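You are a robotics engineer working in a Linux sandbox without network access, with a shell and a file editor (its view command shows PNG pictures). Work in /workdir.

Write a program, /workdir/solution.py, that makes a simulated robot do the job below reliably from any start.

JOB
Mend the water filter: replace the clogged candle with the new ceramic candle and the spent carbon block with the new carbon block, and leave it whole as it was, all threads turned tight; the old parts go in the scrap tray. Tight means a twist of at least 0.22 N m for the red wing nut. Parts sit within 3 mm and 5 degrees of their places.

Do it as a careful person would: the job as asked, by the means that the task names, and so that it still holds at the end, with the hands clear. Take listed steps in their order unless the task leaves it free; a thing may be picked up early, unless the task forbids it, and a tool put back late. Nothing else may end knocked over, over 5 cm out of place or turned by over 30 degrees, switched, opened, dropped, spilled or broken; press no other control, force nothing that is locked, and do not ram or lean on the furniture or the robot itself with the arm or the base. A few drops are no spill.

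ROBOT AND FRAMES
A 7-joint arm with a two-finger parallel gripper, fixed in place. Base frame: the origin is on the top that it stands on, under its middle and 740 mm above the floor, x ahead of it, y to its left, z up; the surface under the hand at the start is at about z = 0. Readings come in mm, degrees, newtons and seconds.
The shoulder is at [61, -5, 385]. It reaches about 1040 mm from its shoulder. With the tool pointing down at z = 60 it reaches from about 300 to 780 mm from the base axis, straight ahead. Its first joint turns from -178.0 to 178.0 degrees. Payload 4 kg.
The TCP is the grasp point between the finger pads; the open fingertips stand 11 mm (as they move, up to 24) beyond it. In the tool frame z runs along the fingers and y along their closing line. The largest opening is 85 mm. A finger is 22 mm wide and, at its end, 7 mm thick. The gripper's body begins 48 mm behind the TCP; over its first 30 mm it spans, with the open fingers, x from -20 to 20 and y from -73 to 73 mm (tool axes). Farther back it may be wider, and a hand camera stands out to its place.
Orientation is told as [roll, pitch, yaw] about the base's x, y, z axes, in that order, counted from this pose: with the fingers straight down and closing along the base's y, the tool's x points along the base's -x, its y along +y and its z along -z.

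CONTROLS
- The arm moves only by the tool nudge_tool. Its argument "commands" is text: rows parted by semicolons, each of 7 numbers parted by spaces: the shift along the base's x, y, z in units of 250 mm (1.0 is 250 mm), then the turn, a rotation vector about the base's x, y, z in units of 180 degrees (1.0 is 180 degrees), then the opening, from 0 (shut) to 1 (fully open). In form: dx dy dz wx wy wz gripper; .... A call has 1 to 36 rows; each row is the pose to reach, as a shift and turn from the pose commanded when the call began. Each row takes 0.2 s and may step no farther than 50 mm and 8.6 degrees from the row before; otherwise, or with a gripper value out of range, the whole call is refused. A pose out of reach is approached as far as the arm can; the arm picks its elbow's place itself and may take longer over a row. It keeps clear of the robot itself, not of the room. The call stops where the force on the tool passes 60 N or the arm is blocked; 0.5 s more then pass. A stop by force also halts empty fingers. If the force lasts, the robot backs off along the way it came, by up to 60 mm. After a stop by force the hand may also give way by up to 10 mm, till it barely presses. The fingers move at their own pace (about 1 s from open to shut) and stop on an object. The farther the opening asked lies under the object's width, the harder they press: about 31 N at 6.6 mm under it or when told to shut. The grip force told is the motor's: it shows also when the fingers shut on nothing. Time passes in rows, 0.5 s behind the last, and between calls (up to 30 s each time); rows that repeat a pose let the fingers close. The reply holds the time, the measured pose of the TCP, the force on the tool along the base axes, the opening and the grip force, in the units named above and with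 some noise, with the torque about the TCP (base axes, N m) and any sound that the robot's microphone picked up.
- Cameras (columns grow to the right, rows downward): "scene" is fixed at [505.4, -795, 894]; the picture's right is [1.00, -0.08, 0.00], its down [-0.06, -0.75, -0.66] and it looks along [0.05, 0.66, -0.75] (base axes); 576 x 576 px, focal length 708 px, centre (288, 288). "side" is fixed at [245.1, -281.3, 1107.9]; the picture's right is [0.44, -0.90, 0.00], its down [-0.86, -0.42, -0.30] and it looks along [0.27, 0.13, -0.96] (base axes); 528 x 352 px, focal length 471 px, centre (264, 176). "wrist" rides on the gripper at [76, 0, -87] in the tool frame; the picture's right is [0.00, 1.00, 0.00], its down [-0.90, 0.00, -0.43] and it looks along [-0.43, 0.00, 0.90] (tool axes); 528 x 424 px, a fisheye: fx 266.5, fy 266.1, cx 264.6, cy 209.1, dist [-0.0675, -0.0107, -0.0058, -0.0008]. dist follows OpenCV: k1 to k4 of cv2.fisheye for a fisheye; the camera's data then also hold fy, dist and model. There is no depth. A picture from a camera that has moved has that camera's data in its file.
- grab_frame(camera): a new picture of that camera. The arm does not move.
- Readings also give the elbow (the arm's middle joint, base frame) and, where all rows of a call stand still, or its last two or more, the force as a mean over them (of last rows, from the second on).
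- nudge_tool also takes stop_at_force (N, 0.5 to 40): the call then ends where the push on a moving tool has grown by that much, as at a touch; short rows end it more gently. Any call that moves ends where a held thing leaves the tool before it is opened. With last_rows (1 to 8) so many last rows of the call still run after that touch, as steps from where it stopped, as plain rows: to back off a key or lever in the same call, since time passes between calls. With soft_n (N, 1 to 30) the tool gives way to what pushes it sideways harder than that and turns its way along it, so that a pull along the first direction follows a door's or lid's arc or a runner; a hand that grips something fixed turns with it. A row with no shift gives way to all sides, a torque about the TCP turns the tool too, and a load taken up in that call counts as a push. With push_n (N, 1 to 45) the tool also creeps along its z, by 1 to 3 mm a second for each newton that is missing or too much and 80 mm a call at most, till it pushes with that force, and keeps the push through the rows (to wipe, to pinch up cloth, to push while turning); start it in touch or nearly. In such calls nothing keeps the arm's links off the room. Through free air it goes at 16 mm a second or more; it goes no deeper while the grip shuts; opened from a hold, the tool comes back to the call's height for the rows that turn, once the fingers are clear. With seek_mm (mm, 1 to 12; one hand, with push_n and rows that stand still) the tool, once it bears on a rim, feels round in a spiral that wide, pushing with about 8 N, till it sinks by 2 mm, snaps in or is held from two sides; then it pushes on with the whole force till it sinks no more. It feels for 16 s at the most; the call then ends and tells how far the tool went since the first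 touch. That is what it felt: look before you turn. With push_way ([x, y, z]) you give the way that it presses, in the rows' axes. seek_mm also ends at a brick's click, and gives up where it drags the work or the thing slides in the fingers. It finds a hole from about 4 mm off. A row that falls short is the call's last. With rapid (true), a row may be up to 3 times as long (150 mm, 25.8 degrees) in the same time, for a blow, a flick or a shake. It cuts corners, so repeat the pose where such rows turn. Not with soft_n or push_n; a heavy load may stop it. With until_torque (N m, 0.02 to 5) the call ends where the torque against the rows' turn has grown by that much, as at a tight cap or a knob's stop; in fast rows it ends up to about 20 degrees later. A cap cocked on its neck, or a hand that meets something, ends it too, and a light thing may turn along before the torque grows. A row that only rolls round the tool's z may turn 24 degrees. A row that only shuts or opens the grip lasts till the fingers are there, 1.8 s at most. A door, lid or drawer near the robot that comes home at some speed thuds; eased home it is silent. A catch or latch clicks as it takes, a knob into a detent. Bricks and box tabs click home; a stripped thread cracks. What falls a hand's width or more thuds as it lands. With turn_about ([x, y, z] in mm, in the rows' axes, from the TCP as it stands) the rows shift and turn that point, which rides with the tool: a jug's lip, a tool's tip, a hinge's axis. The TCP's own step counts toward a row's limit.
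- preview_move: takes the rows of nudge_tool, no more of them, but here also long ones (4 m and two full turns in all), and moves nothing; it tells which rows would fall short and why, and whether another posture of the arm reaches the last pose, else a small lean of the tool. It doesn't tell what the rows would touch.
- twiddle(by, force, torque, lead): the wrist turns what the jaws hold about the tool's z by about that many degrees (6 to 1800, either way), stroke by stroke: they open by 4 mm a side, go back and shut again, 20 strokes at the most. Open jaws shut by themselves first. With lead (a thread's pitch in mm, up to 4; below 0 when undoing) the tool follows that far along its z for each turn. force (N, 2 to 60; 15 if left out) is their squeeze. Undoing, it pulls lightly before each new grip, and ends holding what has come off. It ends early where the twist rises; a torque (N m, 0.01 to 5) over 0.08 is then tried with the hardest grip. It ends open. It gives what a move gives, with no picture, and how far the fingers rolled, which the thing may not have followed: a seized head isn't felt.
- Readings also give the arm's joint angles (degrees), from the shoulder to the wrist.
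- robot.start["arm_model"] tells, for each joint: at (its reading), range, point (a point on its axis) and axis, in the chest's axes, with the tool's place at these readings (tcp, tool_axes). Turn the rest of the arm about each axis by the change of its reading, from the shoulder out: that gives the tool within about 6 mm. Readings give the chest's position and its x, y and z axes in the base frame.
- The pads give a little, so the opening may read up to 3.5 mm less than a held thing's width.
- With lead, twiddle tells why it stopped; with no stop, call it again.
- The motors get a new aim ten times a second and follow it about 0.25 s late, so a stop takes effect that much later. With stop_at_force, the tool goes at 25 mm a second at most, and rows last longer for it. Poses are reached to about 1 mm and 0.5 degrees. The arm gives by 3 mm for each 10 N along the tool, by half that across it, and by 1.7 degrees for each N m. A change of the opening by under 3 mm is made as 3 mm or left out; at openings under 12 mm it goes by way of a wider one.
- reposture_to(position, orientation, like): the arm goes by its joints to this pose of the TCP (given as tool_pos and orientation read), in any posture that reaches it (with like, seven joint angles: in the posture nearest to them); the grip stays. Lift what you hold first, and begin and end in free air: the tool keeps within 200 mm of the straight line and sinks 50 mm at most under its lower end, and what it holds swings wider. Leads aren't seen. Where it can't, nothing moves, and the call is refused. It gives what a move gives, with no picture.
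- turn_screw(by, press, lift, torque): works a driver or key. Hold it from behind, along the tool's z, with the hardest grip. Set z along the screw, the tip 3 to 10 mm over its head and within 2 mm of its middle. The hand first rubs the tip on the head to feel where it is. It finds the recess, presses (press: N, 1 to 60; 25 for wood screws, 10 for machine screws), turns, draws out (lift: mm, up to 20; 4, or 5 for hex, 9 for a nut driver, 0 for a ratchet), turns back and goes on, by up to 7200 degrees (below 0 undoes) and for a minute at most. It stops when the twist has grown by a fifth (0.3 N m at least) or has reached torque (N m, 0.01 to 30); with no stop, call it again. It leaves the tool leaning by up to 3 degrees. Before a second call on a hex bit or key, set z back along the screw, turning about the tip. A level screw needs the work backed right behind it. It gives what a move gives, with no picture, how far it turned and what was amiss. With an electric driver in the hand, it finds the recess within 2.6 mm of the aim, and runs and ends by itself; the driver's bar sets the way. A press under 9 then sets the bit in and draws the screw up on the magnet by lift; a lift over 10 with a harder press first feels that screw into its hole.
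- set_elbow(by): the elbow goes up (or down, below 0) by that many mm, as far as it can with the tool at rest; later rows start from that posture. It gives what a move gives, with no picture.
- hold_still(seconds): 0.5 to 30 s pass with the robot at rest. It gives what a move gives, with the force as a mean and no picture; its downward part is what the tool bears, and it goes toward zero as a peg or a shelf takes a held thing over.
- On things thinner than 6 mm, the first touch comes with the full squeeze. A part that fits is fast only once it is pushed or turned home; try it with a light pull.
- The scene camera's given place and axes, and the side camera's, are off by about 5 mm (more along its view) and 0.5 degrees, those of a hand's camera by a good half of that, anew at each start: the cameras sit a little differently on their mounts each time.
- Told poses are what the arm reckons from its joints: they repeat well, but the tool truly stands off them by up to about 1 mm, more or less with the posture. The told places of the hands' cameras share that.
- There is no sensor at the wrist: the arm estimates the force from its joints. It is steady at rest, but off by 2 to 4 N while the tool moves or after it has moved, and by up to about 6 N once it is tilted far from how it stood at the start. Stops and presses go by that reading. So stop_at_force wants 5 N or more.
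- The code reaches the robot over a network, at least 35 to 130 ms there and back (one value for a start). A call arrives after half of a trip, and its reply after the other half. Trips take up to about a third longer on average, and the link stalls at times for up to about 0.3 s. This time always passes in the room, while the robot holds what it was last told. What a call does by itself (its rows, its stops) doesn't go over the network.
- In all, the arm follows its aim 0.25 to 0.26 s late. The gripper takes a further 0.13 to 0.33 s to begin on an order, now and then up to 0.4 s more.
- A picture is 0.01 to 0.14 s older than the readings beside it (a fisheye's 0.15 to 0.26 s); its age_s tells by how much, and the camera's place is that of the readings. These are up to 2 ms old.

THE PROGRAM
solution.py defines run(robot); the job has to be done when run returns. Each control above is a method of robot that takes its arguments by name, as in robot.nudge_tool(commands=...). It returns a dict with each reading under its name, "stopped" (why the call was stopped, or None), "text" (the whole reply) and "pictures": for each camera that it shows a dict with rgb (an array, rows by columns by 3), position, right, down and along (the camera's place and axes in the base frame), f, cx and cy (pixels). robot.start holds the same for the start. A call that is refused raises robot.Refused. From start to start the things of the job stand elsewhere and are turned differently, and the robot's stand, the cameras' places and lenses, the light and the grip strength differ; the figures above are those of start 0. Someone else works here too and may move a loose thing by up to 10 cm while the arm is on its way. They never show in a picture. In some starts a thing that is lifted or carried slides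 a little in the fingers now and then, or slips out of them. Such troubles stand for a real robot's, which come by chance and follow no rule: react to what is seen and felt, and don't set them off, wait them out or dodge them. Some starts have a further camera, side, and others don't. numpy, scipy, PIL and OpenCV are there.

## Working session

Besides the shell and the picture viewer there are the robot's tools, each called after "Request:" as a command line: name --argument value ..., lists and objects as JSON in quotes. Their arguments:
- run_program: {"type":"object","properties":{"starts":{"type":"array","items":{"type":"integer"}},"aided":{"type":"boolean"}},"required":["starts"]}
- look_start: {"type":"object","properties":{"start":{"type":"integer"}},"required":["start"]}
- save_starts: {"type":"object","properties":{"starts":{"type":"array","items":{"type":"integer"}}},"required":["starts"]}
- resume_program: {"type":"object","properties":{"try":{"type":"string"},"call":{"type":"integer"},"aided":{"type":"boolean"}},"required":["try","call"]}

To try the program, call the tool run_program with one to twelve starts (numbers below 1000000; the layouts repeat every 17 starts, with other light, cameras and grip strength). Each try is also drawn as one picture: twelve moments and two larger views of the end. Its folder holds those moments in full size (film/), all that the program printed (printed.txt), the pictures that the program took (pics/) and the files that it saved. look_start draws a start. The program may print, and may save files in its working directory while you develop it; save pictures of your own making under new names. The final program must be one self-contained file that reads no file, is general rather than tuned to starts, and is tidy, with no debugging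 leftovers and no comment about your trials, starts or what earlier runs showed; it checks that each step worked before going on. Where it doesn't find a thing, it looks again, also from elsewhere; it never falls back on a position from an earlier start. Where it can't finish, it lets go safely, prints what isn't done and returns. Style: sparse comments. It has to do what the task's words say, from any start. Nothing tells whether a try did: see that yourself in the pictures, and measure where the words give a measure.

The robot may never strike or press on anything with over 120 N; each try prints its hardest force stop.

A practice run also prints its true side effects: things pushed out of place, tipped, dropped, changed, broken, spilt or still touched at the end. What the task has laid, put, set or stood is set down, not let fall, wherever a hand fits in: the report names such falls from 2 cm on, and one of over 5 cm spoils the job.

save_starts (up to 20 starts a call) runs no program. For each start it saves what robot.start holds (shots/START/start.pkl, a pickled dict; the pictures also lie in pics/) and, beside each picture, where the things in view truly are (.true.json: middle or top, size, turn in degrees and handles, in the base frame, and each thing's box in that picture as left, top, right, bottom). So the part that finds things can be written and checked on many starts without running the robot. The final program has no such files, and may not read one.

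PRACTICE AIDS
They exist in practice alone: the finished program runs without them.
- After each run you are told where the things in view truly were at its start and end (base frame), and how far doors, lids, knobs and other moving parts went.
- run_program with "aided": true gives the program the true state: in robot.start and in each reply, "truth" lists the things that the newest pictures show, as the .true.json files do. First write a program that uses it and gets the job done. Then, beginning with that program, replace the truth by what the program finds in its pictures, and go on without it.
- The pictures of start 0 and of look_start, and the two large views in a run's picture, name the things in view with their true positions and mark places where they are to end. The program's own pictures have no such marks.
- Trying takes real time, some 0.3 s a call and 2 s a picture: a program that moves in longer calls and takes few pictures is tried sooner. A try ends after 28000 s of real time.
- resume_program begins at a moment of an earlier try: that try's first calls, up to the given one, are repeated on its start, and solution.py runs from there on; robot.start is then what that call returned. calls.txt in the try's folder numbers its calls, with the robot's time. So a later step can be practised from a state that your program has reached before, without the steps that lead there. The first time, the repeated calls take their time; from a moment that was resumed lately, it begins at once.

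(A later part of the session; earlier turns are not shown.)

```bash
cd /workdir && cat src/b_room.py src/c_hand.py
```

```text
# ---------------------------------------------------------------- the room

CELL, MAP_CORNER, MAP_SIZE = 10.0, np.array([-600.0, -1100.0]), (190, 220)
TALLEST = 275.0


def map_points():
    i, j = np.indices(MAP_SIZE)
    return np.stack([MAP_CORNER[0] + i * CELL, MAP_CORNER[1] + j * CELL, np.zeros(MAP_SIZE)], axis=-1)


def map_value(grid, points):
    at = (np.asarray(points)[..., :2] - MAP_CORNER) / CELL
    return map_coordinates(grid, [at[..., 0].ravel(), at[..., 1].ravel()], order=1, mode="nearest").reshape(at.shape[:-1])


def disc(radius):
    return cv2.getStructuringElement(cv2.MORPH_ELLIPSE, (2 * radius + 1, 2 * radius + 1))


def depth_in(region):
    return np.clip(cv2.distanceTransform(region, cv2.DIST_L2, 5) - 0.5, 0, 100) * CELL


def lowest_apart(cost, points, gap, count):
    """Indices of the cheapest points that lie at least gap apart."""
    cost, chosen = cost.copy(), []
    while len(chosen) < count and cost.min() < np.inf:
        chosen.append(np.argmin(cost))
        cost[norm(points - points[chosen[-1]]) < gap] = np.inf
    return chosen


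class Room:
    """Where the things are, where the table is bare and where something tall stands on it."""

    def __init__(self):
        self.stand, self.base, self.tray = Stand("stand", np.eye(4)), Base("filter base"), Tray("scrap tray")
        self.nut, self.bar = Nut("wing nut"), Bar("clamp bar")
        self.bells = [Bell("candle's bell"), Bell("carbon block's bell")]
        self.old = [CloggedCandle("clogged candle"), SpentBlock("spent carbon block")]
        self.new = [Candle("new candle"), Block("new carbon block")]
        self.parts = [self.nut, self.bar] + self.bells + self.old + self.new
        self.twins = {a: b for pair in [self.bells, *zip(self.old, self.new)] for a, b in (pair, pair[::-1])}
        self.to_tall = np.full(MAP_SIZE, 1000.0)
        self.to_edge = np.full(MAP_SIZE, 1000.0)
        self.wall = np.array([0.0, 0.0, 1000.0])

    def things(self, skip=()):
        return [t for t in [self.stand, self.base, self.tray] + self.parts if t.pose is not None and t not in skip]

    def seat(self, part):
        """The pose that a part has in the whole filter."""
        if part is self.nut or part is self.bar:
            return self.base.pose @ shift(z=NUT_SEAT if part is self.nut else BAR_SEAT)
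        side = next(group.index(part) for group in (self.bells, self.old, self.new) if part in group)
        return self.base.pose @ shift(SOCKET * (2 * side - 1), 0, PLATE_TOP)

    def assemble(self, pose):
        """Note that the whole filter stands at a pose."""
        self.base.pose = pose
        for part in [self.nut, self.bar] + self.bells + self.old:
            part.pose = self.seat(part)

    def perches(self, part):
        """The poses in which a part can sit in the filter, home or not."""
        seat = self.seat(part)
        if part is self.nut:
            height = np.clip(part.pose[2, 3], NUT_SEAT, THREAD_TOP) - NUT_SEAT
            return [up(seat, height) @ rz(spin) for spin in range(0, 180, 20)]
        return [seat, up(seat, 8)] if part is self.bar else [seat]

    def holder(self, point):
        """The filter's base or the tray, if the point lies over it."""
        for thing, size in ((self.base, (114, 54)), (self.tray, (95, 70))):
            if thing.pose is not None and np.all(np.abs(apply(inv(thing.pose), point)[:2]) < size):
                return thing
        return None

    def move(self, thing, pose):
        """Note a thing's new pose; what lies in it goes along."""
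        for part in self.things([self.stand, self.base, self.tray]):
            if self.holder(part.middle()) is thing:
                part.pose = pose @ inv(thing.pose) @ part.pose
        thing.pose = pose

    def map_table(self, views):
        points = map_points()
        bare, pale = np.zeros(MAP_SIZE, bool), np.zeros(MAP_SIZE, bool)
        for view in sorted(views, key=lambda view: view.fixed):
            steep = view.position[2] > 0.5 * norm(points - view.position)
            bare |= steep & (view.sample("wood", points) > 0.5) & ~(pale & view.fixed)
            pale |= steep & (view.sample("pale", points) > 0.5) & (not view.fixed)
        for thing in self.things():
            if thing is self.tray:
                bare |= np.all(np.abs(apply(inv(thing.pose), points)[..., :2]) < (115, 90), axis=-1)
            else:
                above = points.reshape(-1, 3) + (0, 0, 100 if thing is self.stand else 15)
                bare |= thing.distance(above).reshape(MAP_SIZE) < 15
        bare = cv2.morphologyEx(bare.astype(np.uint8), cv2.MORPH_CLOSE, disc(3))
        bare = cv2.morphologyEx(bare, cv2.MORPH_OPEN, disc(2))
        _, labels = cv2.connectedComponents(bare)
        bare = (labels == np.argmax(np.bincount(labels[bare > 0]))).astype(np.uint8)
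        table = cv2.fillConvexPoly(np.zeros_like(bare), cv2.convexHull(cv2.findNonZero(bare)), 1)
        tall = cv2.morphologyEx(pale.astype(np.uint8), cv2.MORPH_CLOSE, disc(5)) & (table - bare)
        tall = cv2.morphologyEx(tall, cv2.MORPH_OPEN, disc(3))
        self.to_edge, self.to_tall = depth_in(bare) - depth_in(1 - bare), depth_in(1 - tall)
        if tall.any():
            self.find_wall(points[table > 0, :2], np.median(points[tall > 0, :2], axis=0))

    def find_wall(self, table, leaflet):
        """The table's long side behind the leaflet is taken for a wall: a line a x + b y + c = 0."""
        corners = cv2.boxPoints(cv2.minAreaRect(table.astype(np.float32))).astype(float)
        across = unit(min(corners[1] - corners[0], corners[2] - corners[1], key=norm))
        inward = across * np.sign(across @ (corners.mean(axis=0) - leaflet))
        self.wall = np.append(inward, -max((corners @ inward).min(), leaflet @ inward - 300) - 25)

    def clearances(self, poses, balls, skip=()):
        """Free space round the balls in each pose: a row for each thing, tall things, the wall and the table."""
        poses = np.asarray(poses)
        points = (np.einsum("nij,bj->nbi", poses[:, :3, :3], balls[:, :3]) + poses[:, None, :3, 3]).reshape(-1, 3)
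        rows = [thing.distance(points) for thing in self.things(skip)]
        rows.append(np.hypot(map_value(self.to_tall, points), np.maximum(points[:, 2] - TALLEST, 0)))
        rows += [points[:, :2] @ self.wall[:2] + self.wall[2], points[:, 2]]
        return (np.reshape(rows, (len(rows), len(poses), -1)) - balls[:, 3]).min(axis=2)

    def free_spots(self, part, count=8):
        """Bare places to set a part down, with their costs, the best first."""
        points = map_points()[::2, ::2].reshape(-1, 3)
        reach = norm(points[:, :2] - SHOULDER[:2])
        points, reach = points[(reach > 290) & (reach < 680)], reach[(reach > 290) & (reach < 680)]
        size = 76 if part is self.bar else 30
        others = [t.distance(points + (0, 0, z)) for t in self.things([part]) for z in (10, 100)]
        space = np.minimum(np.min(others, axis=0), map_value(self.to_tall, points) - 40) - size
        edge = map_value(self.to_edge, points) - size
        in_tray = np.all(np.abs(apply(inv(self.tray.pose), points)[:, :2]) < (100, 75), axis=-1)
        cost = (0.1 * norm(points[:, :2] - part.middle()[:2]) + 0.5 * np.maximum(95 - space, 0)
                + 0.4 * np.maximum(130 - edge, 0) + 0.3 * np.maximum(np.abs(reach - 490) - 130, 0))
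        cost[(space < 25) | (edge < 30) | in_tray] = np.inf
        return [(cost[i], shift(*points[i])) for i in lowest_apart(cost, points, 70, count)]

    def tray_spots(self, part):
        """Free places on the tray's floor, with their costs."""
        others = [t for t in self.old if t is not part]
        places = [(0.1 * abs(abs(x) - 45) + 0.15 * abs(y), self.tray.pose @ shift(x, y, TRAY_FLOOR))
                  for x in (-45, 45, -60, 60, -15, 15) for y in (0, -28, 28)]
        return [(cost, T) for cost, T in places if all(t.distance(T[None, :3, 3] + (0, 0, 20))[0] > 42 for t in others)]


# ---------------------------------------------------------------- moving

TOLD_AXES = np.diag([-1.0, 1.0, -1.0])
ABOVE_ALL = TALLEST + 100


class Hand:
    """Moves the arm, and keeps track of its pose and of what it holds."""

    def __init__(self, robot, room):
        self.robot, self.room = robot, room
        self.read(robot.start)
        self.aim = self.pose
        self.opening = min(self.gap, 85.0)
        self.held = self.grip = None

    def read(self, reply):
        self.pose = shift(*reply["tool_pos"])
        self.pose[:3, :3] = Rotation.from_euler("xyz", reply["orientation"], degrees=True).as_matrix() @ TOLD_AXES
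        self.joints = np.array(reply["joint angles"], float)
        self.gap = reply["finger_gap"]
        self.twist = reply["moment"][2]
        self.stopped = reply["stopped"]

    def settle(self, target):
        """Note where a move ended; True if it got there."""
        arrived = not self.stopped and norm(self.pose[:3, 3] - target[:3, 3]) < 5
        self.aim = target if arrived else self.pose
        if self.held:
            if self.gap < self.held.width - 5:
                self.lose()
            self.held.pose = self.pose @ self.grip
        return arrived

    def lose(self):
        part, self.held = self.held, None
        part.pose = self.pose @ self.grip
        raise Slipped("the %s slipped out" % part.name)

    def rows(self, steps, **options):
        """steps are (shift, rotation vector) from the commanded pose."""
        text = "; ".join(" ".join("%.5f" % v for v in (*np.divide(d, 250), *np.divide(w, 180), self.opening / 85))
                         for d, w in steps)
        self.read(self.robot.nudge_tool(commands=text, **options))

    def line(self, target, step=30.0, angle=8.0, **options):
        """Go straight to a pose; True if nothing stopped the hand."""
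        start = self.aim
        d = target[:3, 3] - start[:3, 3]
        w = Rotation.from_matrix(target[:3, :3] @ start[:3, :3].T).as_rotvec(degrees=True)
        n = int(np.clip(np.ceil(max(norm(d) / step, norm(w) / angle)), 1, 36))
        self.rows([(d * k / n, w * k / n) for k in range(1, n + 1)], **options)
        arrived = self.settle(target)
        if not arrived and "stop_at_force" in options and norm(d) > 0:
            self.aim = shift(*unit(d) * (unit(d) @ (self.pose[:3, 3] - target[:3, 3]))) @ target
        return arrived

    def feel(self, target, force=7.0):
        return self.line(target, step=5.0, stop_at_force=force)

    def roll(self, angle, rise=0.0, step=22.5, **options):
        """Turn about the upright through the TCP."""
        p = self.aim[:3, 3]
        target = shift(*p) @ shift(z=rise) @ rz(angle) @ shift(*-p) @ self.aim
        n = int(np.ceil(abs(angle) / step)) or 1
        self.rows([((0, 0, rise * k / n), (0, 0, angle * k / n)) for k in range(1, n + 1)], **options)
        return self.settle(target)

    def open(self, gap):
        if abs(gap - self.opening) > 1:
            self.opening = gap
            self.rows([((0, 0, 0), (0, 0, 0))])
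            if self.stopped:
                self.aim = self.pose

    def come_to_rest(self):
        for _ in range(6):
            before = self.pose
            self.read(self.robot.hold_still(seconds=0.5))
            if norm(self.pose[:3, 3] - before[:3, 3]) < 0.4:
                break
        self.settle(self.aim)

    def rise_to(self, z):
        for raised in lifted(self.aim, z):
            self.line(raised, step=20)

    def mean_twist(self, count=8):
        twists = []
        for _ in range(count):
            self.read(self.robot.hold_still(seconds=0.5))
            twists.append(self.twist)
        return np.mean(twists)

    def take(self, part):
        """Note that the fingers hold a part, which lines it up between them."""
        grip = inv(self.pose) @ part.pose
        if not part.is_round:
            grip = rz(90 - (bearing(grip[:2, 0]) + 90) % 180) @ grip
        self.held, self.grip = part, shift(y=-apply(grip, [0, 0, part.grip_height])[1]) @ grip

    def release(self, gap):
        self.held = None
        self.open(gap)

    def balls(self):
        balls = hand_balls(self.gap)
        if self.held:
            load = self.held.balls()
            balls = np.vstack([balls, np.column_stack([apply(self.grip, load[:, :3]), load[:, 3]])])
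        return balls

    def swing(self, target):
        """Go to a pose by the joints; where the arm refuses that, follow the same way in rows."""
        goal = joints_for(target)
        told = Rotation.from_matrix(target[:3, :3] @ TOLD_AXES).as_euler("xyz", degrees=True)
        try:
            self.read(self.robot.reposture_to(position=target[:3, 3].tolist(), orientation=told.tolist(), like=goal.tolist()))
            arrived = self.settle(target)
        except self.robot.Refused:
            arrived = all(self.line(T) for T in joint_way(self.joints, goal, self.pose, 3)[0] + [target])
        if not arrived:
            raise Setback("the arm was stopped on its way")

    def route_cost(self, stops):
        """Cost of going through some poses: time, height and nearness to things."""
        q, here, poses, cost = self.joints, self.pose, [], 0.0
        for stop in stops:
            goal, line = joints_for(stop), here[:3, 3] - stop[:3, 3]
            if goal is None:
                return np.inf
            if upright_leg(here, stop):
                leg, span = [shift(*line * t) @ stop for t in np.linspace(1, 0, int(norm(line) / 20) + 2)[1:]], norm(line) / 8
                if joints_for(leg[len(leg) // 2]) is None:
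                    return np.inf
            else:
                leg, span = joint_way(q, goal, here)
            off = np.array([T[:3, 3] for T in leg]) - stop[:3, 3]
            if norm(np.cross(off, unit(line))).max() > 170 or off[:, 2].min() < min(0, line[2]) - 40:
                return np.inf
            poses += leg
            cost += 1 + span / 20 + 0.3 * wrist_cost(goal)
            q, here = goal, stop
        clear = self.room.clearances(poses, self.balls(), skip=[self.held]).min(axis=0)
        ends = self.room.clearances([self.pose, stops[-1]], self.balls(), skip=[self.held]).min(axis=0)
        if clear.min() < min(6.0, ends.min() - 1.5):
            return np.inf
        height_cost = (0.05 if self.held else 0.005) * max(T[2, 3] for T in poses)
        return cost + height_cost + 0.03 * np.sum(np.maximum(22 - clear, 0) ** 2)

    def travel(self, target):
        """Go to a pose through free air, no higher than need be."""
        if upright_leg(self.pose, target) and norm(self.pose[:3, 3] - target[:3, 3]) < 20:
            return self.line(target)
        routes = [[target]]
        low = min(self.pose[2, 3], target[2, 3])
        if low > ABOVE_ALL and not self.held:
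            return self.swing(target)
        for z in np.arange(low + 30, 560, 35):
            first, last = lifted(self.aim, z), lifted(target, z)
            routes += [first + [target], last + [target], first + last + [target]]
            for half in halfway(first[0] if first else self.aim, last[0] if last else target):
                routes += [first + [half] + last + [target], first + [half, target], [half] + last + [target]]
        costs = [self.route_cost(route) for route in routes]
        if min(costs) == np.inf:
            raise NoWay("there is no free way for the arm")
        for stop in routes[int(np.argmin(costs))]:
            if not upright_leg(self.pose, stop):
                self.swing(stop)
            elif not self.line(stop):
                raise Setback("the arm was stopped on its way")


def lifted(T, z):
    """The pose raised to z and drawn into reach, as a list of at most one pose."""
    if z < T[2, 3] + 10:
        return []
    outward = np.append(unit(T[:2, 3] - SHOULDER[:2]), 0)
    for pull in (0, 20, -20, 45, -45, 80, -80, 130, 190, 260):
        raised = shift(*-pull * outward) @ up(T, z - T[2, 3])
        if joints_for(raised) is not None:
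            return [raised]
    return []


def upright_leg(A, B):
    """Whether the way from one pose to the other is a steep, straight line."""
    d = B[:3, 3] - A[:3, 3]
    return np.abs(A[:3, :3] - B[:3, :3]).max() < 0.03 and norm(d[:2]) < abs(d[2]) + 10


def halfway(A, B):
    """Poses between two others: by the joints, and with the tool pointing down at their height."""
    a, b = joints_for(A), joints_for(B)
    if a is None or b is None:
        return []
    middle = tool_at((a + b) / 2)
    upright = shift(*middle[:2, 3], max(A[2, 3], B[2, 3])) @ pointing(azimuth(middle[:3, 3]) + (a[6] + b[6]) / 2)
    return [middle, upright]


def joint_way(q, goal, here, coarseness=1):
    """The tool's poses while the joints turn evenly to goal, and the largest turn."""
    error = here[:3, 3] - tool_at(q)[:3, 3]
    span = np.abs(goal - q).max()
    n = int(max(norm(tool_at(goal)[:3, 3] - here[:3, 3]) / 20, span / 8) / coarseness) + 2
    return [shift(*error * (1 - t)) @ tool_at(q + (goal - q) * t) for t in np.linspace(0, 1, n)[1:]], span


def wrist_cost(q):
    """A wrist that is twisted sideways or stretched out makes for wide swings."""
    return 0.4 * max(abs(q[4]) - 25, 0) + 0.5 * max(25 - q[5], 0)
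```

```bash
cd /workdir && cat src/c_view.py
```

```text
# ---------------------------------------------------------------- pictures

EDGE_WAYS = 12


def ramp(x, low, high):
    return np.clip((x - low) / (high - low), 0, 1)


def blur(image, sigma):
    return cv2.GaussianBlur(image, (0, 0), sigma)


def pick_out(image, at):
    """Values of a picture at any array of pixel places; zero outside it."""
    return map_coordinates(image, [at[..., 1], at[..., 0]], order=1)


def colour_maps(rgb):
    """How much each pixel looks like each material. Colours are told relative to the table's wood."""
    r, g, b = np.moveaxis(blur(rgb, 0.7) + 4, -1, 0)
    red, yellow = np.log(r / g), np.log(g / b)
    likely = (red > 0.17) & (red < 0.45) & (yellow > 0.33) & (yellow < 0.6) & (g > 70) & (r < 250)
    wood = [np.median(c[likely]) for c in (red, yellow, g)] if likely.sum() > 500 else [0.26, 0.44, 135.0]
    red, yellow, light = red - wood[0], yellow - wood[1], g / wood[2]
    red = np.where(r > 252, np.maximum(red, np.minimum(0.6 * yellow + 0.08, 0)), red)
    grey = ramp(red, -0.45, -0.35) * ramp(yellow, -0.65, -0.55)
    return {
        "wood": ramp(np.abs(red), 0.11, 0.07) * ramp(np.abs(yellow), 0.15, 0.09) * ramp(light, 0.38, 0.5),
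        "pale": ramp(red + yellow, -0.12, -0.25) * grey * ramp(light, 0.6, 0.8),
        "grey": ramp(red + yellow, -0.08, -0.2) * grey * ramp(light, 0.25, 0.4),
        "dark": ramp(light, 0.55, 0.38) * ramp(red, 0.2, 0.1) * grey,
        "brown": ramp(light, 0.85, 0.65) * ramp(red, 0.02, 0.1) * ramp(red, 0.6, 0.45) * ramp(yellow, -0.25, -0.15),
        "blue": ramp(yellow, -0.45, -0.62) * ramp(red, -0.25, -0.4),
        "green": ramp(red, -0.35, -0.5) * ramp(yellow, -0.4, -0.25),
        "red": ramp(red - 0.6 * yellow, 0.4, 0.6) * ramp(red, 0.3, 0.45),
        "orange": ramp(red, 0.17, 0.3) * ramp(yellow, -0.08, 0.02) * ramp(light, 0.25, 0.35),
        "any": np.ones_like(light)}


def edge_maps(rgb):
    """The strength of edges that run across each of EDGE_WAYS directions."""
    image = blur(rgb, 0.8)
    grey = image.mean(axis=2, keepdims=True)
    image = np.dstack([grey, 1.6 * (image - grey)])
    gain = 160 / (blur(grey[..., 0], 3) + 30)
    gx, gy = (cv2.Scharr(image, -1, dx, 1 - dx, scale=1 / 32) for dx in (1, 0))
    plus, cross = (gx * gx - gy * gy).sum(axis=2), 2 * (gx * gy).sum(axis=2)
    angles = np.linspace(0, 2 * np.pi, EDGE_WAYS, endpoint=False)
    return np.array([gain * np.sqrt(np.maximum(plus * np.cos(a) + cross * np.sin(a), 0)) for a in angles], np.float32)


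def way_of(normals):
    return np.round(np.arctan2(normals[..., 1], normals[..., 0]) * EDGE_WAYS / np.pi).astype(int) % EDGE_WAYS


def firm(edge):
    return ramp(edge, 1.5, 7.0)


class View:
    """A picture with its camera, taken with the tool at a pose and its fingers at a gap."""

    def __init__(self, picture, tool, gap, mount=np.eye(4)):
        self.lens, self.fixed = picture, "dist" not in picture
        balls = hand_balls(gap)
        balls = balls if self.fixed else balls[balls[:, 2] > -80]
        self.hand = np.column_stack([apply(tool, balls[:, :3]), balls[:, 3] + 1.5])
        self.told = shift(*picture["position"])
        axes = np.column_stack([picture["right"], picture["down"], picture["along"]])
        self.told[:3, :3] = Rotation.from_matrix(axes).as_matrix()
        self.mount(mount)
        rgb = np.asarray(picture["rgb"], np.float32)
        self.maps = colour_maps(rgb)
        self.edges = edge_maps(rgb)
        self.wide_edges = np.array([blur(cv2.dilate(firm(e), disc(1)), 1.0) for e in self.edges])
        self.lit = np.ones(rgb.shape[:2], np.float32)
        if not self.fixed:
            v, u = np.indices(rgb.shape[:2])
            self.lit *= np.hypot(u - picture["cx"], v - picture["cy"]) < 0.94 * picture["f"]
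        self.unhidden = self.lit.copy()
        sizes = 1.15 * picture["f"] * self.hand[:, 3] / norm(self.hand[:, :3] - self.position)
        for (u, v), size in zip(np.clip(self.project(self.hand[:, :3]), -1e4, 1e4), sizes):
            cv2.circle(self.unhidden, (int(u), int(v)), int(size) + 2, 0, -1)

    def mount(self, offset):
        """Set how far the hand's camera stands off its told pose."""
        self.camera = self.told if self.fixed else self.told @ offset
        self.position = self.camera[:3, 3]

    def project(self, points, nudge=np.eye(4)):
        lens = self.lens
        x, y, z = np.moveaxis(apply(inv(self.camera @ nudge), points), -1, 0)
        if self.fixed:
            scale = 1 / np.maximum(z, 1e-3)
        else:
            r = np.maximum(np.hypot(x, y), 1e-9)
            t = np.minimum(np.arctan2(r, z), 1.35)
            scale = t * np.polyval([*lens["dist"][::-1], 1], t * t) / r
        return np.stack([lens["cx"] + lens["f"] * scale * x, lens["cy"] + lens.get("fy", lens["f"]) * scale * y], axis=-1)

    def sample(self, name, points):
        return pick_out(self.maps[name], self.project(points))

    def sees(self, points, screens):
        """Which points lie in the picture, hidden neither by the hand nor by screens: (thing, pose, margin)."""
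        rays, far = unit(self.position - points), norm(self.position - points)
        seen = pick_out(self.lit, self.project(points)) > 0.99
        to_balls = self.hand[:, :3] - points[:, None]
        along = np.clip(np.einsum("nbi,ni->nb", to_balls, rays), 0, None)
        seen &= np.all(norm(to_balls - along[..., None] * rays[:, None]) > self.hand[:, 3], axis=1)
        steps = np.minimum(np.arange(4.0, 260.0, 6.0), far[:, None])
        way = (points[:, None] + steps[..., None] * rays[:, None]).reshape(-1, 3)
        for thing, pose, margin in screens:
            seen &= distance_to(thing.screen, apply(inv(pose), way)).reshape(steps.shape).min(axis=1) > margin
        return seen


# ---------------------------------------------------------------- fitting outlines

def nudge(step):
    """A small motion from three shifts and three turns."""
    T = shift(*step[:3])
    T[:3, :3] = Rotation.from_rotvec(step[3:], degrees=True).as_matrix()
    return T


class Outline:
    """The edges that a thing at a pose shows in a view."""

    def __init__(self, view, thing, pose, others):
        edges = thing.edges
        eye = apply(inv(pose), view.position) - edges["point"]
        front = np.einsum("nfi,ni->nf", edges["faces"], eye) > 0
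        edges = edges[(front[:, 0] != front[:, 1]) | (edges["marked"] & front[:, 0])]
        screens = [(thing, pose, -2.5)] + [(other, other.pose, 0.5) for other in others]
        edges = edges[view.sees(apply(pose, edges["point"]), screens)]
        self.view, self.points, self.tangents, self.colours = view, edges["point"], edges["tangent"], edges["colour"]

    def pixels(self, poses):
        """Places and normals in the picture, for one pose or a stack of them."""
        axes = np.swapaxes(poses[..., :3, :3], -1, -2)
        points = self.points @ axes + poses[..., None, :3, 3]
        at = self.view.project(points)
        along = unit(self.view.project(points + self.tangents @ axes) - at)
        return at, np.stack([-along[..., 1], along[..., 0]], axis=-1)

    def tint(self, at, normals):
        """How well the colour beside each place suits its edge."""
        suits = np.ones(at.shape[:-1])
        for name in set(self.colours) - {"any"}:
            mine, image = self.colours == name, self.view.maps[name]
            a, b = (pick_out(image, at[..., mine, :] + side * normals[..., mine, :]) for side in (-2.2, 2.2))
            suits[..., mine] = 0.25 + 0.75 * np.maximum(a, b) * (1 - 0.6 * np.minimum(a, b))
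        return suits

    def support(self, poses):
        """For each pose, how much of the outline lies on edges of the right colour."""
        at, normals = self.pixels(poses)
        maps = self.view.wide_edges
        u, v = (np.clip(np.round(at[..., k]).astype(int), 0, maps.shape[2 - k] - 1) for k in (0, 1))
        return (maps[way_of(normals), v, u] * self.tint(at, normals)).sum(axis=-1)

    def match(self, pose, reach):
        """The likeliest edge across each point: its place, its normal and its weight."""
        at, normals = self.pixels(pose)
        steps = np.arange(-2.5 * reach - 1, 2.5 * reach + 1.01, 0.5)
        places = at + steps[:, None, None] * normals
        ways = np.broadcast_to(way_of(normals), places.shape[:2])
        edge = map_coordinates(self.view.edges, [ways, places[..., 1], places[..., 0]], order=1)
        before, here, after = edge[:-2], edge[1:-1], edge[2:]
        weight = (here >= before) * (here > after) * firm(here) * (here / (here + 5)) ** 0.5
        weight = weight * self.tint(places[1:-1], np.broadcast_to(normals, places[1:-1].shape))
        best = np.argmax(weight * np.exp(-0.5 * (steps[1:-1, None] / reach) ** 2), axis=0), np.arange(len(at))
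        bend = np.minimum(before[best] - 2 * here[best] + after[best], -1e-6)
        offset = steps[1:-1][best[0]] + np.clip(0.25 * (before[best] - after[best]) / bend, -0.5, 0.5)
        return at + offset[:, None] * normals, normals, weight[best]


def fit(views, thing, pose, others, frame, slack, mount_slack=np.zeros(6), reaches=(3, 2, 1.5, 1.2, 1.2)):
    """Pull a pose onto the edges in the views.

    slack tells how far it may be off in each of the six ways of frame; mount_slack the same for the camera.
    Returns the pose, the camera's motion and the share of the outline that was found, in its weakest direction.
    """
    slack = np.concatenate([slack, mount_slack])
    ways, step = np.diag(slack)[slack > 0], np.zeros(np.count_nonzero(slack))

    def state(step):
        move = step @ ways
        return frame @ nudge(move[:6]) @ inv(frame) @ pose, nudge(move[6:])

    for reach in reaches:
        now, camera = state(step)
        moved = [copy.copy(view) for view in views]
        for view in moved:
            view.mount(inv(view.told) @ view.camera @ camera)
        outlines = [Outline(view, thing, now, others) for view in moved]
        found = [(o, *o.match(now, reach)) for o in outlines if len(o.points)]
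        if not found:
            return pose, np.eye(4), 0.0

        def misses(step):
            T, C = state(step)
            return np.concatenate([((o.view.project(apply(T, o.points), inv(camera) @ C) - at) * normals).sum(axis=1)
                                   for o, at, normals, _ in found])

        miss, trust = misses(step), np.concatenate([weight for *_, weight in found])
        J = np.column_stack([(misses(step + 0.01 * d) - miss) / 0.01 for d in np.eye(len(step))])
        left = miss
        for scale in (reach, 0.6 * reach, 0.5 * reach):
            weight = trust / (1 + (left / scale) ** 2)
            change = -np.linalg.solve(J.T * weight @ J + np.eye(len(step)), J.T * weight @ miss + step)
            left = miss + J @ change
        step = step + change
    across = (np.concatenate([normals for _, _, normals, _ in found]) @ circle(1, 0)[:18, :2].T) ** 4
    return (*state(step), np.min(trust * np.exp(-(left / 1.5) ** 2) @ across / (across.sum(axis=0) + 1)))


# ---------------------------------------------------------------- searching

SEARCH_CELL = 5.0


def marks_at(thing, pose):
    """Where which colour speaks for or against a thing at a pose: (colour, point, weight)."""
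    ways = circle(1, 0, sides=12)
    outline = apply(pose, thing.edges["point"]) * (1, 1, 0)
    ring = outline[np.argmax(outline @ ways.T, axis=0)] + 16 * ways
    return ([(colour, apply(pose, point), 1 / len(thing.marks)) for colour, point in thing.marks]
            + [(thing.marks[0][0], point, -0.8 / len(ring)) for point in ring] + [("wood", point, 0.2 / len(ring)) for point in ring])


def colour_search(views, thing, count, toll):
    """For each way of lying, the poses on the table where the colours suit a thing best, less a toll by place."""
    grid = np.moveaxis(np.mgrid[-550:1150:SEARCH_CELL, -1050:1050:SEARCH_CELL, :1][..., 0], 0, -1)

    @functools.cache
    def pixels(z):
        return [view.project(grid + (0, 0, z)).astype(np.float32) for view in views]

    @functools.cache
    def plane(colour, z):
        sums = [(view.maps[colour] * view.unhidden, view.unhidden) for view in views]
        seen, seeing = np.sum([[cv2.remap(m, at, None, cv2.INTER_LINEAR) for m in pair] for pair, at in zip(sums, pixels(z))], axis=0)
        return seen / (seeing + 0.4)

    def score(pose):
        cells = [(colour, np.round(point / SEARCH_CELL).astype(int), weight) for colour, point, weight in marks_at(thing, pose)]
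        return sum(weight * np.roll(plane(colour, z * SEARCH_CELL), (-i, -j), (0, 1)) for colour, (i, j, z), weight in cells).ravel()

    points, found = grid.reshape(-1, 3), []
    tolls = toll(points)
    for rest in thing.rests():
        turns = [0] if thing.is_round and lean(rest) < 20 else range(0, 360, 10)
        scores = np.array([score(rz(a) @ rest) for a in turns])
        cost = tolls - scores.max(axis=0)
        found += [shift(*points[i]) @ rz(turns[np.argmax(scores[:, i])]) @ rest for i in lowest_apart(cost, points, 35, count)]
    return found


def colour_share(views, thing, pose, others):
    """How well the marks of a thing that are in sight show their colours."""
    colours, points = zip(*thing.marks)
    points, screens = apply(pose, points), [(other, other.pose, 0.5) for other in others]
    values = [view.sample(colours[k], points[k:k + 1])[0] for view in views for k in np.flatnonzero(view.sees(points, screens))]
    return np.mean(values) if values else 0.0


def align(views, thing, pose, others, frame, ways, slack):
    """Try poses on a grid along some of the six ways of frame, and fit the best. Returns it and its share."""
    step = max(min(norm(view.position - thing.middle(pose)) for view in views) / 130, 1.2)
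    size = norm(apply(inv(frame) @ pose, thing.edges["point"])).max()
    grids = [[0] if way not in ways else step * np.arange(-6, 7) if way < 3 else np.degrees(step / size) * np.arange(-4, 5)
             for way in range(6)]
    moves = np.array(list(itertools.product(*grids)), float)
    trials = np.tile(np.eye(4), (len(moves), 1, 1))
    trials[:, :3, :3], trials[:, :3, 3] = Rotation.from_rotvec(moves[:, 3:], degrees=True).as_matrix(), moves[:, :3]
    trials = frame @ trials @ inv(frame) @ pose
    support = sum(Outline(view, thing, pose, others).support(trials) for view in views)
    best = trials[np.argmax((support + 1) * (1 - 0.01 * norm(moves[:, :3]) / step))]
    pose, _, share = fit(views, thing, best, others, best @ inv(pose) @ frame, slack)
    return pose, share


def align_flat(views, thing, pose, others):
    """Align a thing that rests on something level."""
    turns = not (thing.is_round and lean(pose) < 20)
    return align(views, thing, pose, others, shift(*thing.middle(pose)), (0, 1, 5) if turns else (0, 1), [3, 3, 0, 0, 0, 4 * turns])


def flipped(thing, pose):
    """The pose turned end for end."""
    middle = shift(*thing.middle(pose))
    return middle @ rz(180) @ inv(middle) @ pose


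def rate(views, room, thing, pose):
    """Align a resting thing. Returns how well it then suits the views, and its pose."""
    others, twin = room.things([thing]), room.twins.get(thing)
    pose, share = align_flat(views, thing, pose, others)
    if twin in others and twin.distance(thing.middle(pose)[None])[0] < 0:
        return 0.0, pose
    return share * ramp(colour_share(views, thing, pose, others), 0, 0.2), pose


def best_of(rated):
    return max(rated, key=lambda item: item[0])


def guesses(views, room, thing):
    """The likeliest poses of a thing anywhere on the table, in the tray or in the filter, the best first."""
    others = room.things([thing])

    def toll(points):
        away = 0 if thing.pose is None else norm((points - thing.middle())[..., :2])
        return 0.6 * ramp(map_value(room.to_edge, points), 20, -50) + 0.2 * ramp(away, 120, 500)

    def taken(points):
        return np.min([other.distance(points + (0, 0, 20)) for other in others], axis=0) < 5

    poses = colour_search(views, thing, 4, lambda points: toll(points) + taken(points))
    poses += [flipped(thing, T) for T in poses if lean(T) > 45]
    if thing in room.parts:
        poses = [up(T, TRAY_FLOOR * (room.holder(thing.middle(T)) is room.tray)) for T in poses] + room.perches(thing)
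    near = [view for view in views if not view.fixed] if thing in room.parts else views
    rated = [rate(near or views, room, thing, T) for T in poses]
    worth = [rating * (0.5 + colour_share(views, thing, T, others)) * (1 - toll(thing.middle(T)[None])[0]) for rating, T in rated]
    cost = np.where(np.greater(worth, 0.05), np.negative(worth), np.inf)
    return [rated[i][1] for i in lowest_apart(cost, np.array([thing.middle(T) for _, T in rated]), 15, 3)]
```

```bash
cd /workdir && cat src/d_plan.py src/d_eyes.py
```

```text
# ---------------------------------------------------------------- choosing grips

TILTS = (0, 10, -10, 20, -20, 32, -32, 45, -45, 57, -57, 70, -70, 90, -90)
SPARE_OPENING = 24.0
HOVER = 55.0


def grip_pose(part, heading, tilt):
    """The tool's pose in the part's frame."""
    return shift(z=part.grip_height) @ pointing(heading, tilt) @ shift(z=-part.grip_reach)


def above_table(T, gap):
    """The pose, raised just enough for the fingertips to pass over the table."""
    corners = [(x, y, fingertip(gap)) for x in (-11, 11) for y in (-gap / 2 - 7, gap / 2 + 7)]
    return up(T, max(0.0, 2.0 - apply(T, corners)[:, 2].min()))


def opening_for(part):
    return min(part.width + SPARE_OPENING, 85.0)


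def pose_cost(room, part, T, rise):
    """How awkward it is to have the open hand round the part at T, and to come and go from above."""
    postures = [joints_for(up(T, dz)) for dz in (-4, 0, rise / 2, rise)]
    if any(q is None for q in postures) or np.abs(np.diff(postures, axis=0)).max() > 25:
        return np.inf
    poses = [up(T, dz) for dz in np.linspace(0, rise, 4)]
    clear = room.clearances(poses, hand_balls(opening_for(part)), skip=[part]).min(axis=1)
    if clear.min() < 0.5:
        return np.inf
    q = postures[-1]
    return (0.08 * np.sum(np.maximum(25 - clear[:-1], 0) ** 2) + 0.03 * abs(q[6]) + 0.3 * max(abs(q[6]) - 125, 0)
            + 0.3 * max(35 - q[3], 0) + 0.5 * max(postures[0][3] - 135, 0) + wrist_cost(q))


def handy(room, part):
    """Whether the part can be taken nearly from above."""
    grips = (part.pose @ grip_pose(part, heading, tilt) for tilt in TILTS[:5] for heading in part.headings)
    return any(pose_cost(room, part, T, HOVER) < 40 for T in grips)


def rise_for(room, part, pose):
    """How far a part must go up from a pose to be free of the filter, the tray or the table."""
    on_base = apply(inv(room.base.pose), pose[:3, 3])
    if abs(on_base[0]) > 105 or abs(on_base[1]) > 55 or lean(pose) > 30:
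        return HOVER
    clear_at = {Nut: ROD_TOP + 14, Bar: ROD_TOP + 14, Bell: 154.0}.get(type(part), SPIGOT_TOP + 25)
    return max(clear_at - pose[2, 3], 25.0)


def plan_move(room, part, goals, most_tilt=90, heading_matters=False):
    """The cheapest grip that suits the part where it is and at one of the goals, a list of (cost, pose).

    Returns the tool's pose to grip at and the part's pose to be, or None.
    """
    best, choice = np.inf, None
    rise = max(rise_for(room, part, part.pose), HOVER)
    for tilt in TILTS:
        base_cost = 0.5 * abs(tilt)
        if abs(tilt) > most_tilt or base_cost >= best:
            break
        picks = []
        for heading in part.headings:
            wanted = part.pose @ grip_pose(part, heading, tilt)
            T = above_table(wanted, part.width)
            if T[2, 3] - wanted[2, 3] < 9:
                askew = abs(T[2, 1]) * 40
                picks.append((base_cost + askew + pose_cost(room, part, T, rise), heading, T))
        picks = sorted((p for p in picks if p[0] < best), key=lambda p: p[0])
        for goal_cost, goal in goals:
            if not picks or picks[0][0] + goal_cost >= best:
                continue
            grip = inv(part.pose) @ picks[0][2]
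            for spin in part.headings if heading_matters and part is room.bar else ANY_WAY:
                same = [p for p in picks if p[1] == (picks[0][1] + spin) % 360]
                pick, end, extra = picks[0], goal @ rz(spin), 0
                if heading_matters and part.keeps_heading:
                    pick, end, extra = (same[0], goal, 0) if same else (pick, end, 40)
                T = end @ (grip if pick is picks[0] else inv(part.pose) @ pick[2])
                cost = pick[0] + goal_cost + extra + pose_cost(room, part, T, rise_for(room, part, end))
                if cost < np.inf:
                    cost += 0.03 * abs(joints_for(T)[6] - joints_for(pick[2])[6])
                if cost < best:
                    best, choice = cost, (pick[2], end)
    return choice


# ---------------------------------------------------------------- looking

SURE = 0.25
FIRST_SWEEP = ((-40, 0, 12), (0, 0, 30), (40, 0, 12))
SECOND_SWEEP = ((-75, 150, 0), (-25, 150, 0), (25, 150, 0), (75, 150, 0))
ROUND_THE_ROD = ((-135, 240), (-45, 270), (45, 225), (135, 270), (0, 225))


class Eyes:
    """Finds the things and keeps their poses in the room up to date."""

    def __init__(self, robot, hand, room):
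        self.robot, self.hand, self.room = robot, hand, room
        self.mount = np.eye(4)
        self.ahead = azimuth(hand.pose[:3, 3])

    def look(self, camera="wrist"):
        self.hand.come_to_rest()
        picture = self.robot.grab_frame(camera=camera)["pictures"][camera]
        return View(picture, self.hand.pose, self.hand.gap, self.mount)

    def overview(self):
        return [self.look(camera) for camera in self.robot.start["pictures"] if camera != "wrist"]

    def is_free(self, T):
        return joints_for(T) is not None and self.room.clearances([T], self.hand.balls(), [self.hand.held]).min() > 15

    def look_from(self, poses):
        """Views from those of the poses that the arm can get to."""
        views = []
        for T in filter(self.is_free, poses):
            with contextlib.suppress(NoWay):
                self.hand.travel(T)
                views.append(self.look())
        return views

    def look_at(self, point, distance, heading):
        """A view of a point, as nearly from above and with the camera as nearly toward heading as can be."""
        options = [(abs(tilt) + 0.2 * abs(way - heading) + 0.2 * more,
                    shift(*point) @ pointing(azimuth(point) + way, tilt) @ shift(-35, 0, -distance - more))
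                   for tilt in (0, 15, -15, 30, -30, 45, 60) for way in range(-150, 151, 30) for more in (0, 70, 140)]
        options = [(cost + wrist_cost(joints_for(T)), T) for cost, T in options if joints_for(T) is not None]
        for _, T in sorted(options, key=lambda option: option[0]):
            if self.is_free(T):
                return self.look_from([T])
        return []

    def sweep(self, stations):
        poses = [shift(*SHOULDER[:2]) @ rz(self.ahead + pan) @ shift(480, 0, 400) @ pointing(heading, tilt)
                 for pan, heading, tilt in stations]
        self.hand.rise_to(400)
        return self.look_from(poses[::1 if azimuth(self.hand.pose[:3, 3]) < self.ahead else -1]) + self.overview()

    def survey(self):
        room, hand = self.room, self.hand
        views = [View(picture, hand.pose, hand.gap) for picture in self.robot.start["pictures"].values()]
        for pose in guesses(views, room, room.base)[:1]:
            self.ahead = azimuth(pose[:3, 3])
        hand.open(85)
        views = []
        for stations in (FIRST_SWEEP, SECOND_SWEEP, FIRST_SWEEP):
            views = views[-6:] + self.sweep(stations)
            if any(self.calibrate(pose, views) for pose in guesses(views, room, room.base)[:1]):
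                break
        else:
            raise GiveUp("the filter is not to be found")
        for view in views:
            view.mount(self.mount)
        for thing in [room.tray] + room.new:
            self.find(thing, views)
        room.map_table(views)
        return True

    def calibrate(self, pose, far_views):
        """Measure the whole filter and the mount of the hand's camera together, in views from all round the rod."""
        room = self.room
        room.assemble(pose)
        room.map_table(far_views)
        views = self.look_from([shift(*pose[:2, 3], z) @ pointing(azimuth(pose[:3, 3]) + spin) for spin, z in ROUND_THE_ROD])
        if len(views) < 3:
            return False
        whole, others = copy.copy(room.base), room.bells + room.old + [room.nut]
        whole.edges = np.concatenate([Base.edges, raised(Bar.edges, BAR_SEAT)])
        whole.screen += (box(-76, 76, -13, 13, BAR_SEAT, NUT_SEAT),)
        pose, _ = align_flat(views, whole, pose, others)
        pose, offset, share = fit(views, whole, pose, others, pose, [3, 3, 0, 0, 0, 2], [3, 3, 3, 0.4, 0.4, 0.4],
                                  reaches=(7, 5, 3, 2, 1.5, 1.2, 1.2))
        room.assemble(max(pose, pose @ rz(180), key=lambda T: colour_share(views, room.base, T, [])))
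        if share < 0.5:
            return False
        self.mount = self.mount @ offset
        for view in views:
            view.mount(self.mount)
        rating, room.nut.pose = best_of([rate(views[-2:], room, room.nut, T) for T in room.perches(room.nut)])
        return rating > 0.7 * SURE

    def confirm(self, thing, views, sure=SURE):
        """Whether a thing shows about where it should be. Its pose is set right, unless it is known better."""
        room = self.room
        rating, pose = rate(views, room, thing, thing.pose)
        corners = thing.edges["point"]
        known = room.base is thing or room.base is room.holder(thing.middle())
        if rating > sure and norm(apply(pose, corners) - apply(thing.pose, corners)).max() > 1.8 * known:
            room.move(thing, pose)
        return rating > sure

    def find(self, thing, views=()):
        """Search ever wider for a thing, and make sure of it from close by."""
        last, views = thing.pose, list(views)
        searches = [list] if views else [lambda: self.look_round(last[:3, 3] * (1, 1, 0))]
        for search in searches + [lambda: self.sweep(SECOND_SWEEP), lambda: self.sweep(FIRST_SWEEP)]:
            views = views[-6:] + search()
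            for pose in guesses(views, self.room, thing):
                thing.pose = pose
                rating, pose = self.examine(thing)
                thing.pose = last
                if rating > SURE:
                    turned = last is not None and not thing.is_round and (inv(last) @ pose)[0, 0] < 0
                    return self.room.move(thing, flipped(thing, pose) if turned else pose)
        raise GiveUp("the %s is not to be found" % thing.name)

    def look_round(self, point):
        self.hand.rise_to(250)
        return self.look_at(point, 330, -90) + self.look_at(point, 330, 90) + self.overview()

    def examine(self, thing):
        """Rate a guess in close views; a lying part may point either way."""
        lying = lean(thing.pose) > 45
        views = [view for heading in ((-60, 60) if lying else (0,)) for view in self.look_at(thing.middle(), 170, heading)]
        poses = [thing.pose, flipped(thing, thing.pose)] if lying else [thing.pose]
        return best_of([rate(views, self.room, thing, T) for T in poses]) if views else (0.0, thing.pose)

    def check(self, part):
        """Look whether a part is where it should be, else search for it. Returns how far it was off."""
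        before, views = part.middle(), [self.look()]
        holder = self.room.holder(before)
        holder_seen = holder is None or self.confirm(holder, views)
        if not self.confirm(part, views):
            if not holder_seen:
                self.find(holder)
            self.find(part)
        return norm(part.middle() - before)

    def check_load(self, holder=None):
        """Look how the held part sits between the pads, and where its holder is. Returns how far that was off."""
        hand, part, views = self.hand, self.hand.held, [self.look()]
        others, frame = self.room.things([part]), hand.pose @ shift(z=part.grip_reach)
        spin = 0 if part.is_round else 3
        pose, share = align(views, part, part.pose, others, frame, (0, 2), [3, 0.5, 3, 0, 0, spin])
        swivelled, better = align(views, part, pose, others, frame, (0, 2, 4), [3, 0.5, 3, 0, 2, spin])
        if better > share + 0.1:
            pose, share = swivelled, better
        slide, sight = pose[:3, 3] - part.pose[:3, 3], unit(views[0].position - part.pose[:3, 3])
        if share > SURE and (norm(np.cross(slide, sight)) > 1.2 or abs(slide @ sight) > 2.5):
            part.pose = pose
            hand.take(part)
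        if holder is None:
            return 0.0
        before = holder.middle()
        if not self.confirm(holder, views, 0.8 * SURE):
            self.find(holder)
        return norm(holder.middle() - before)
```

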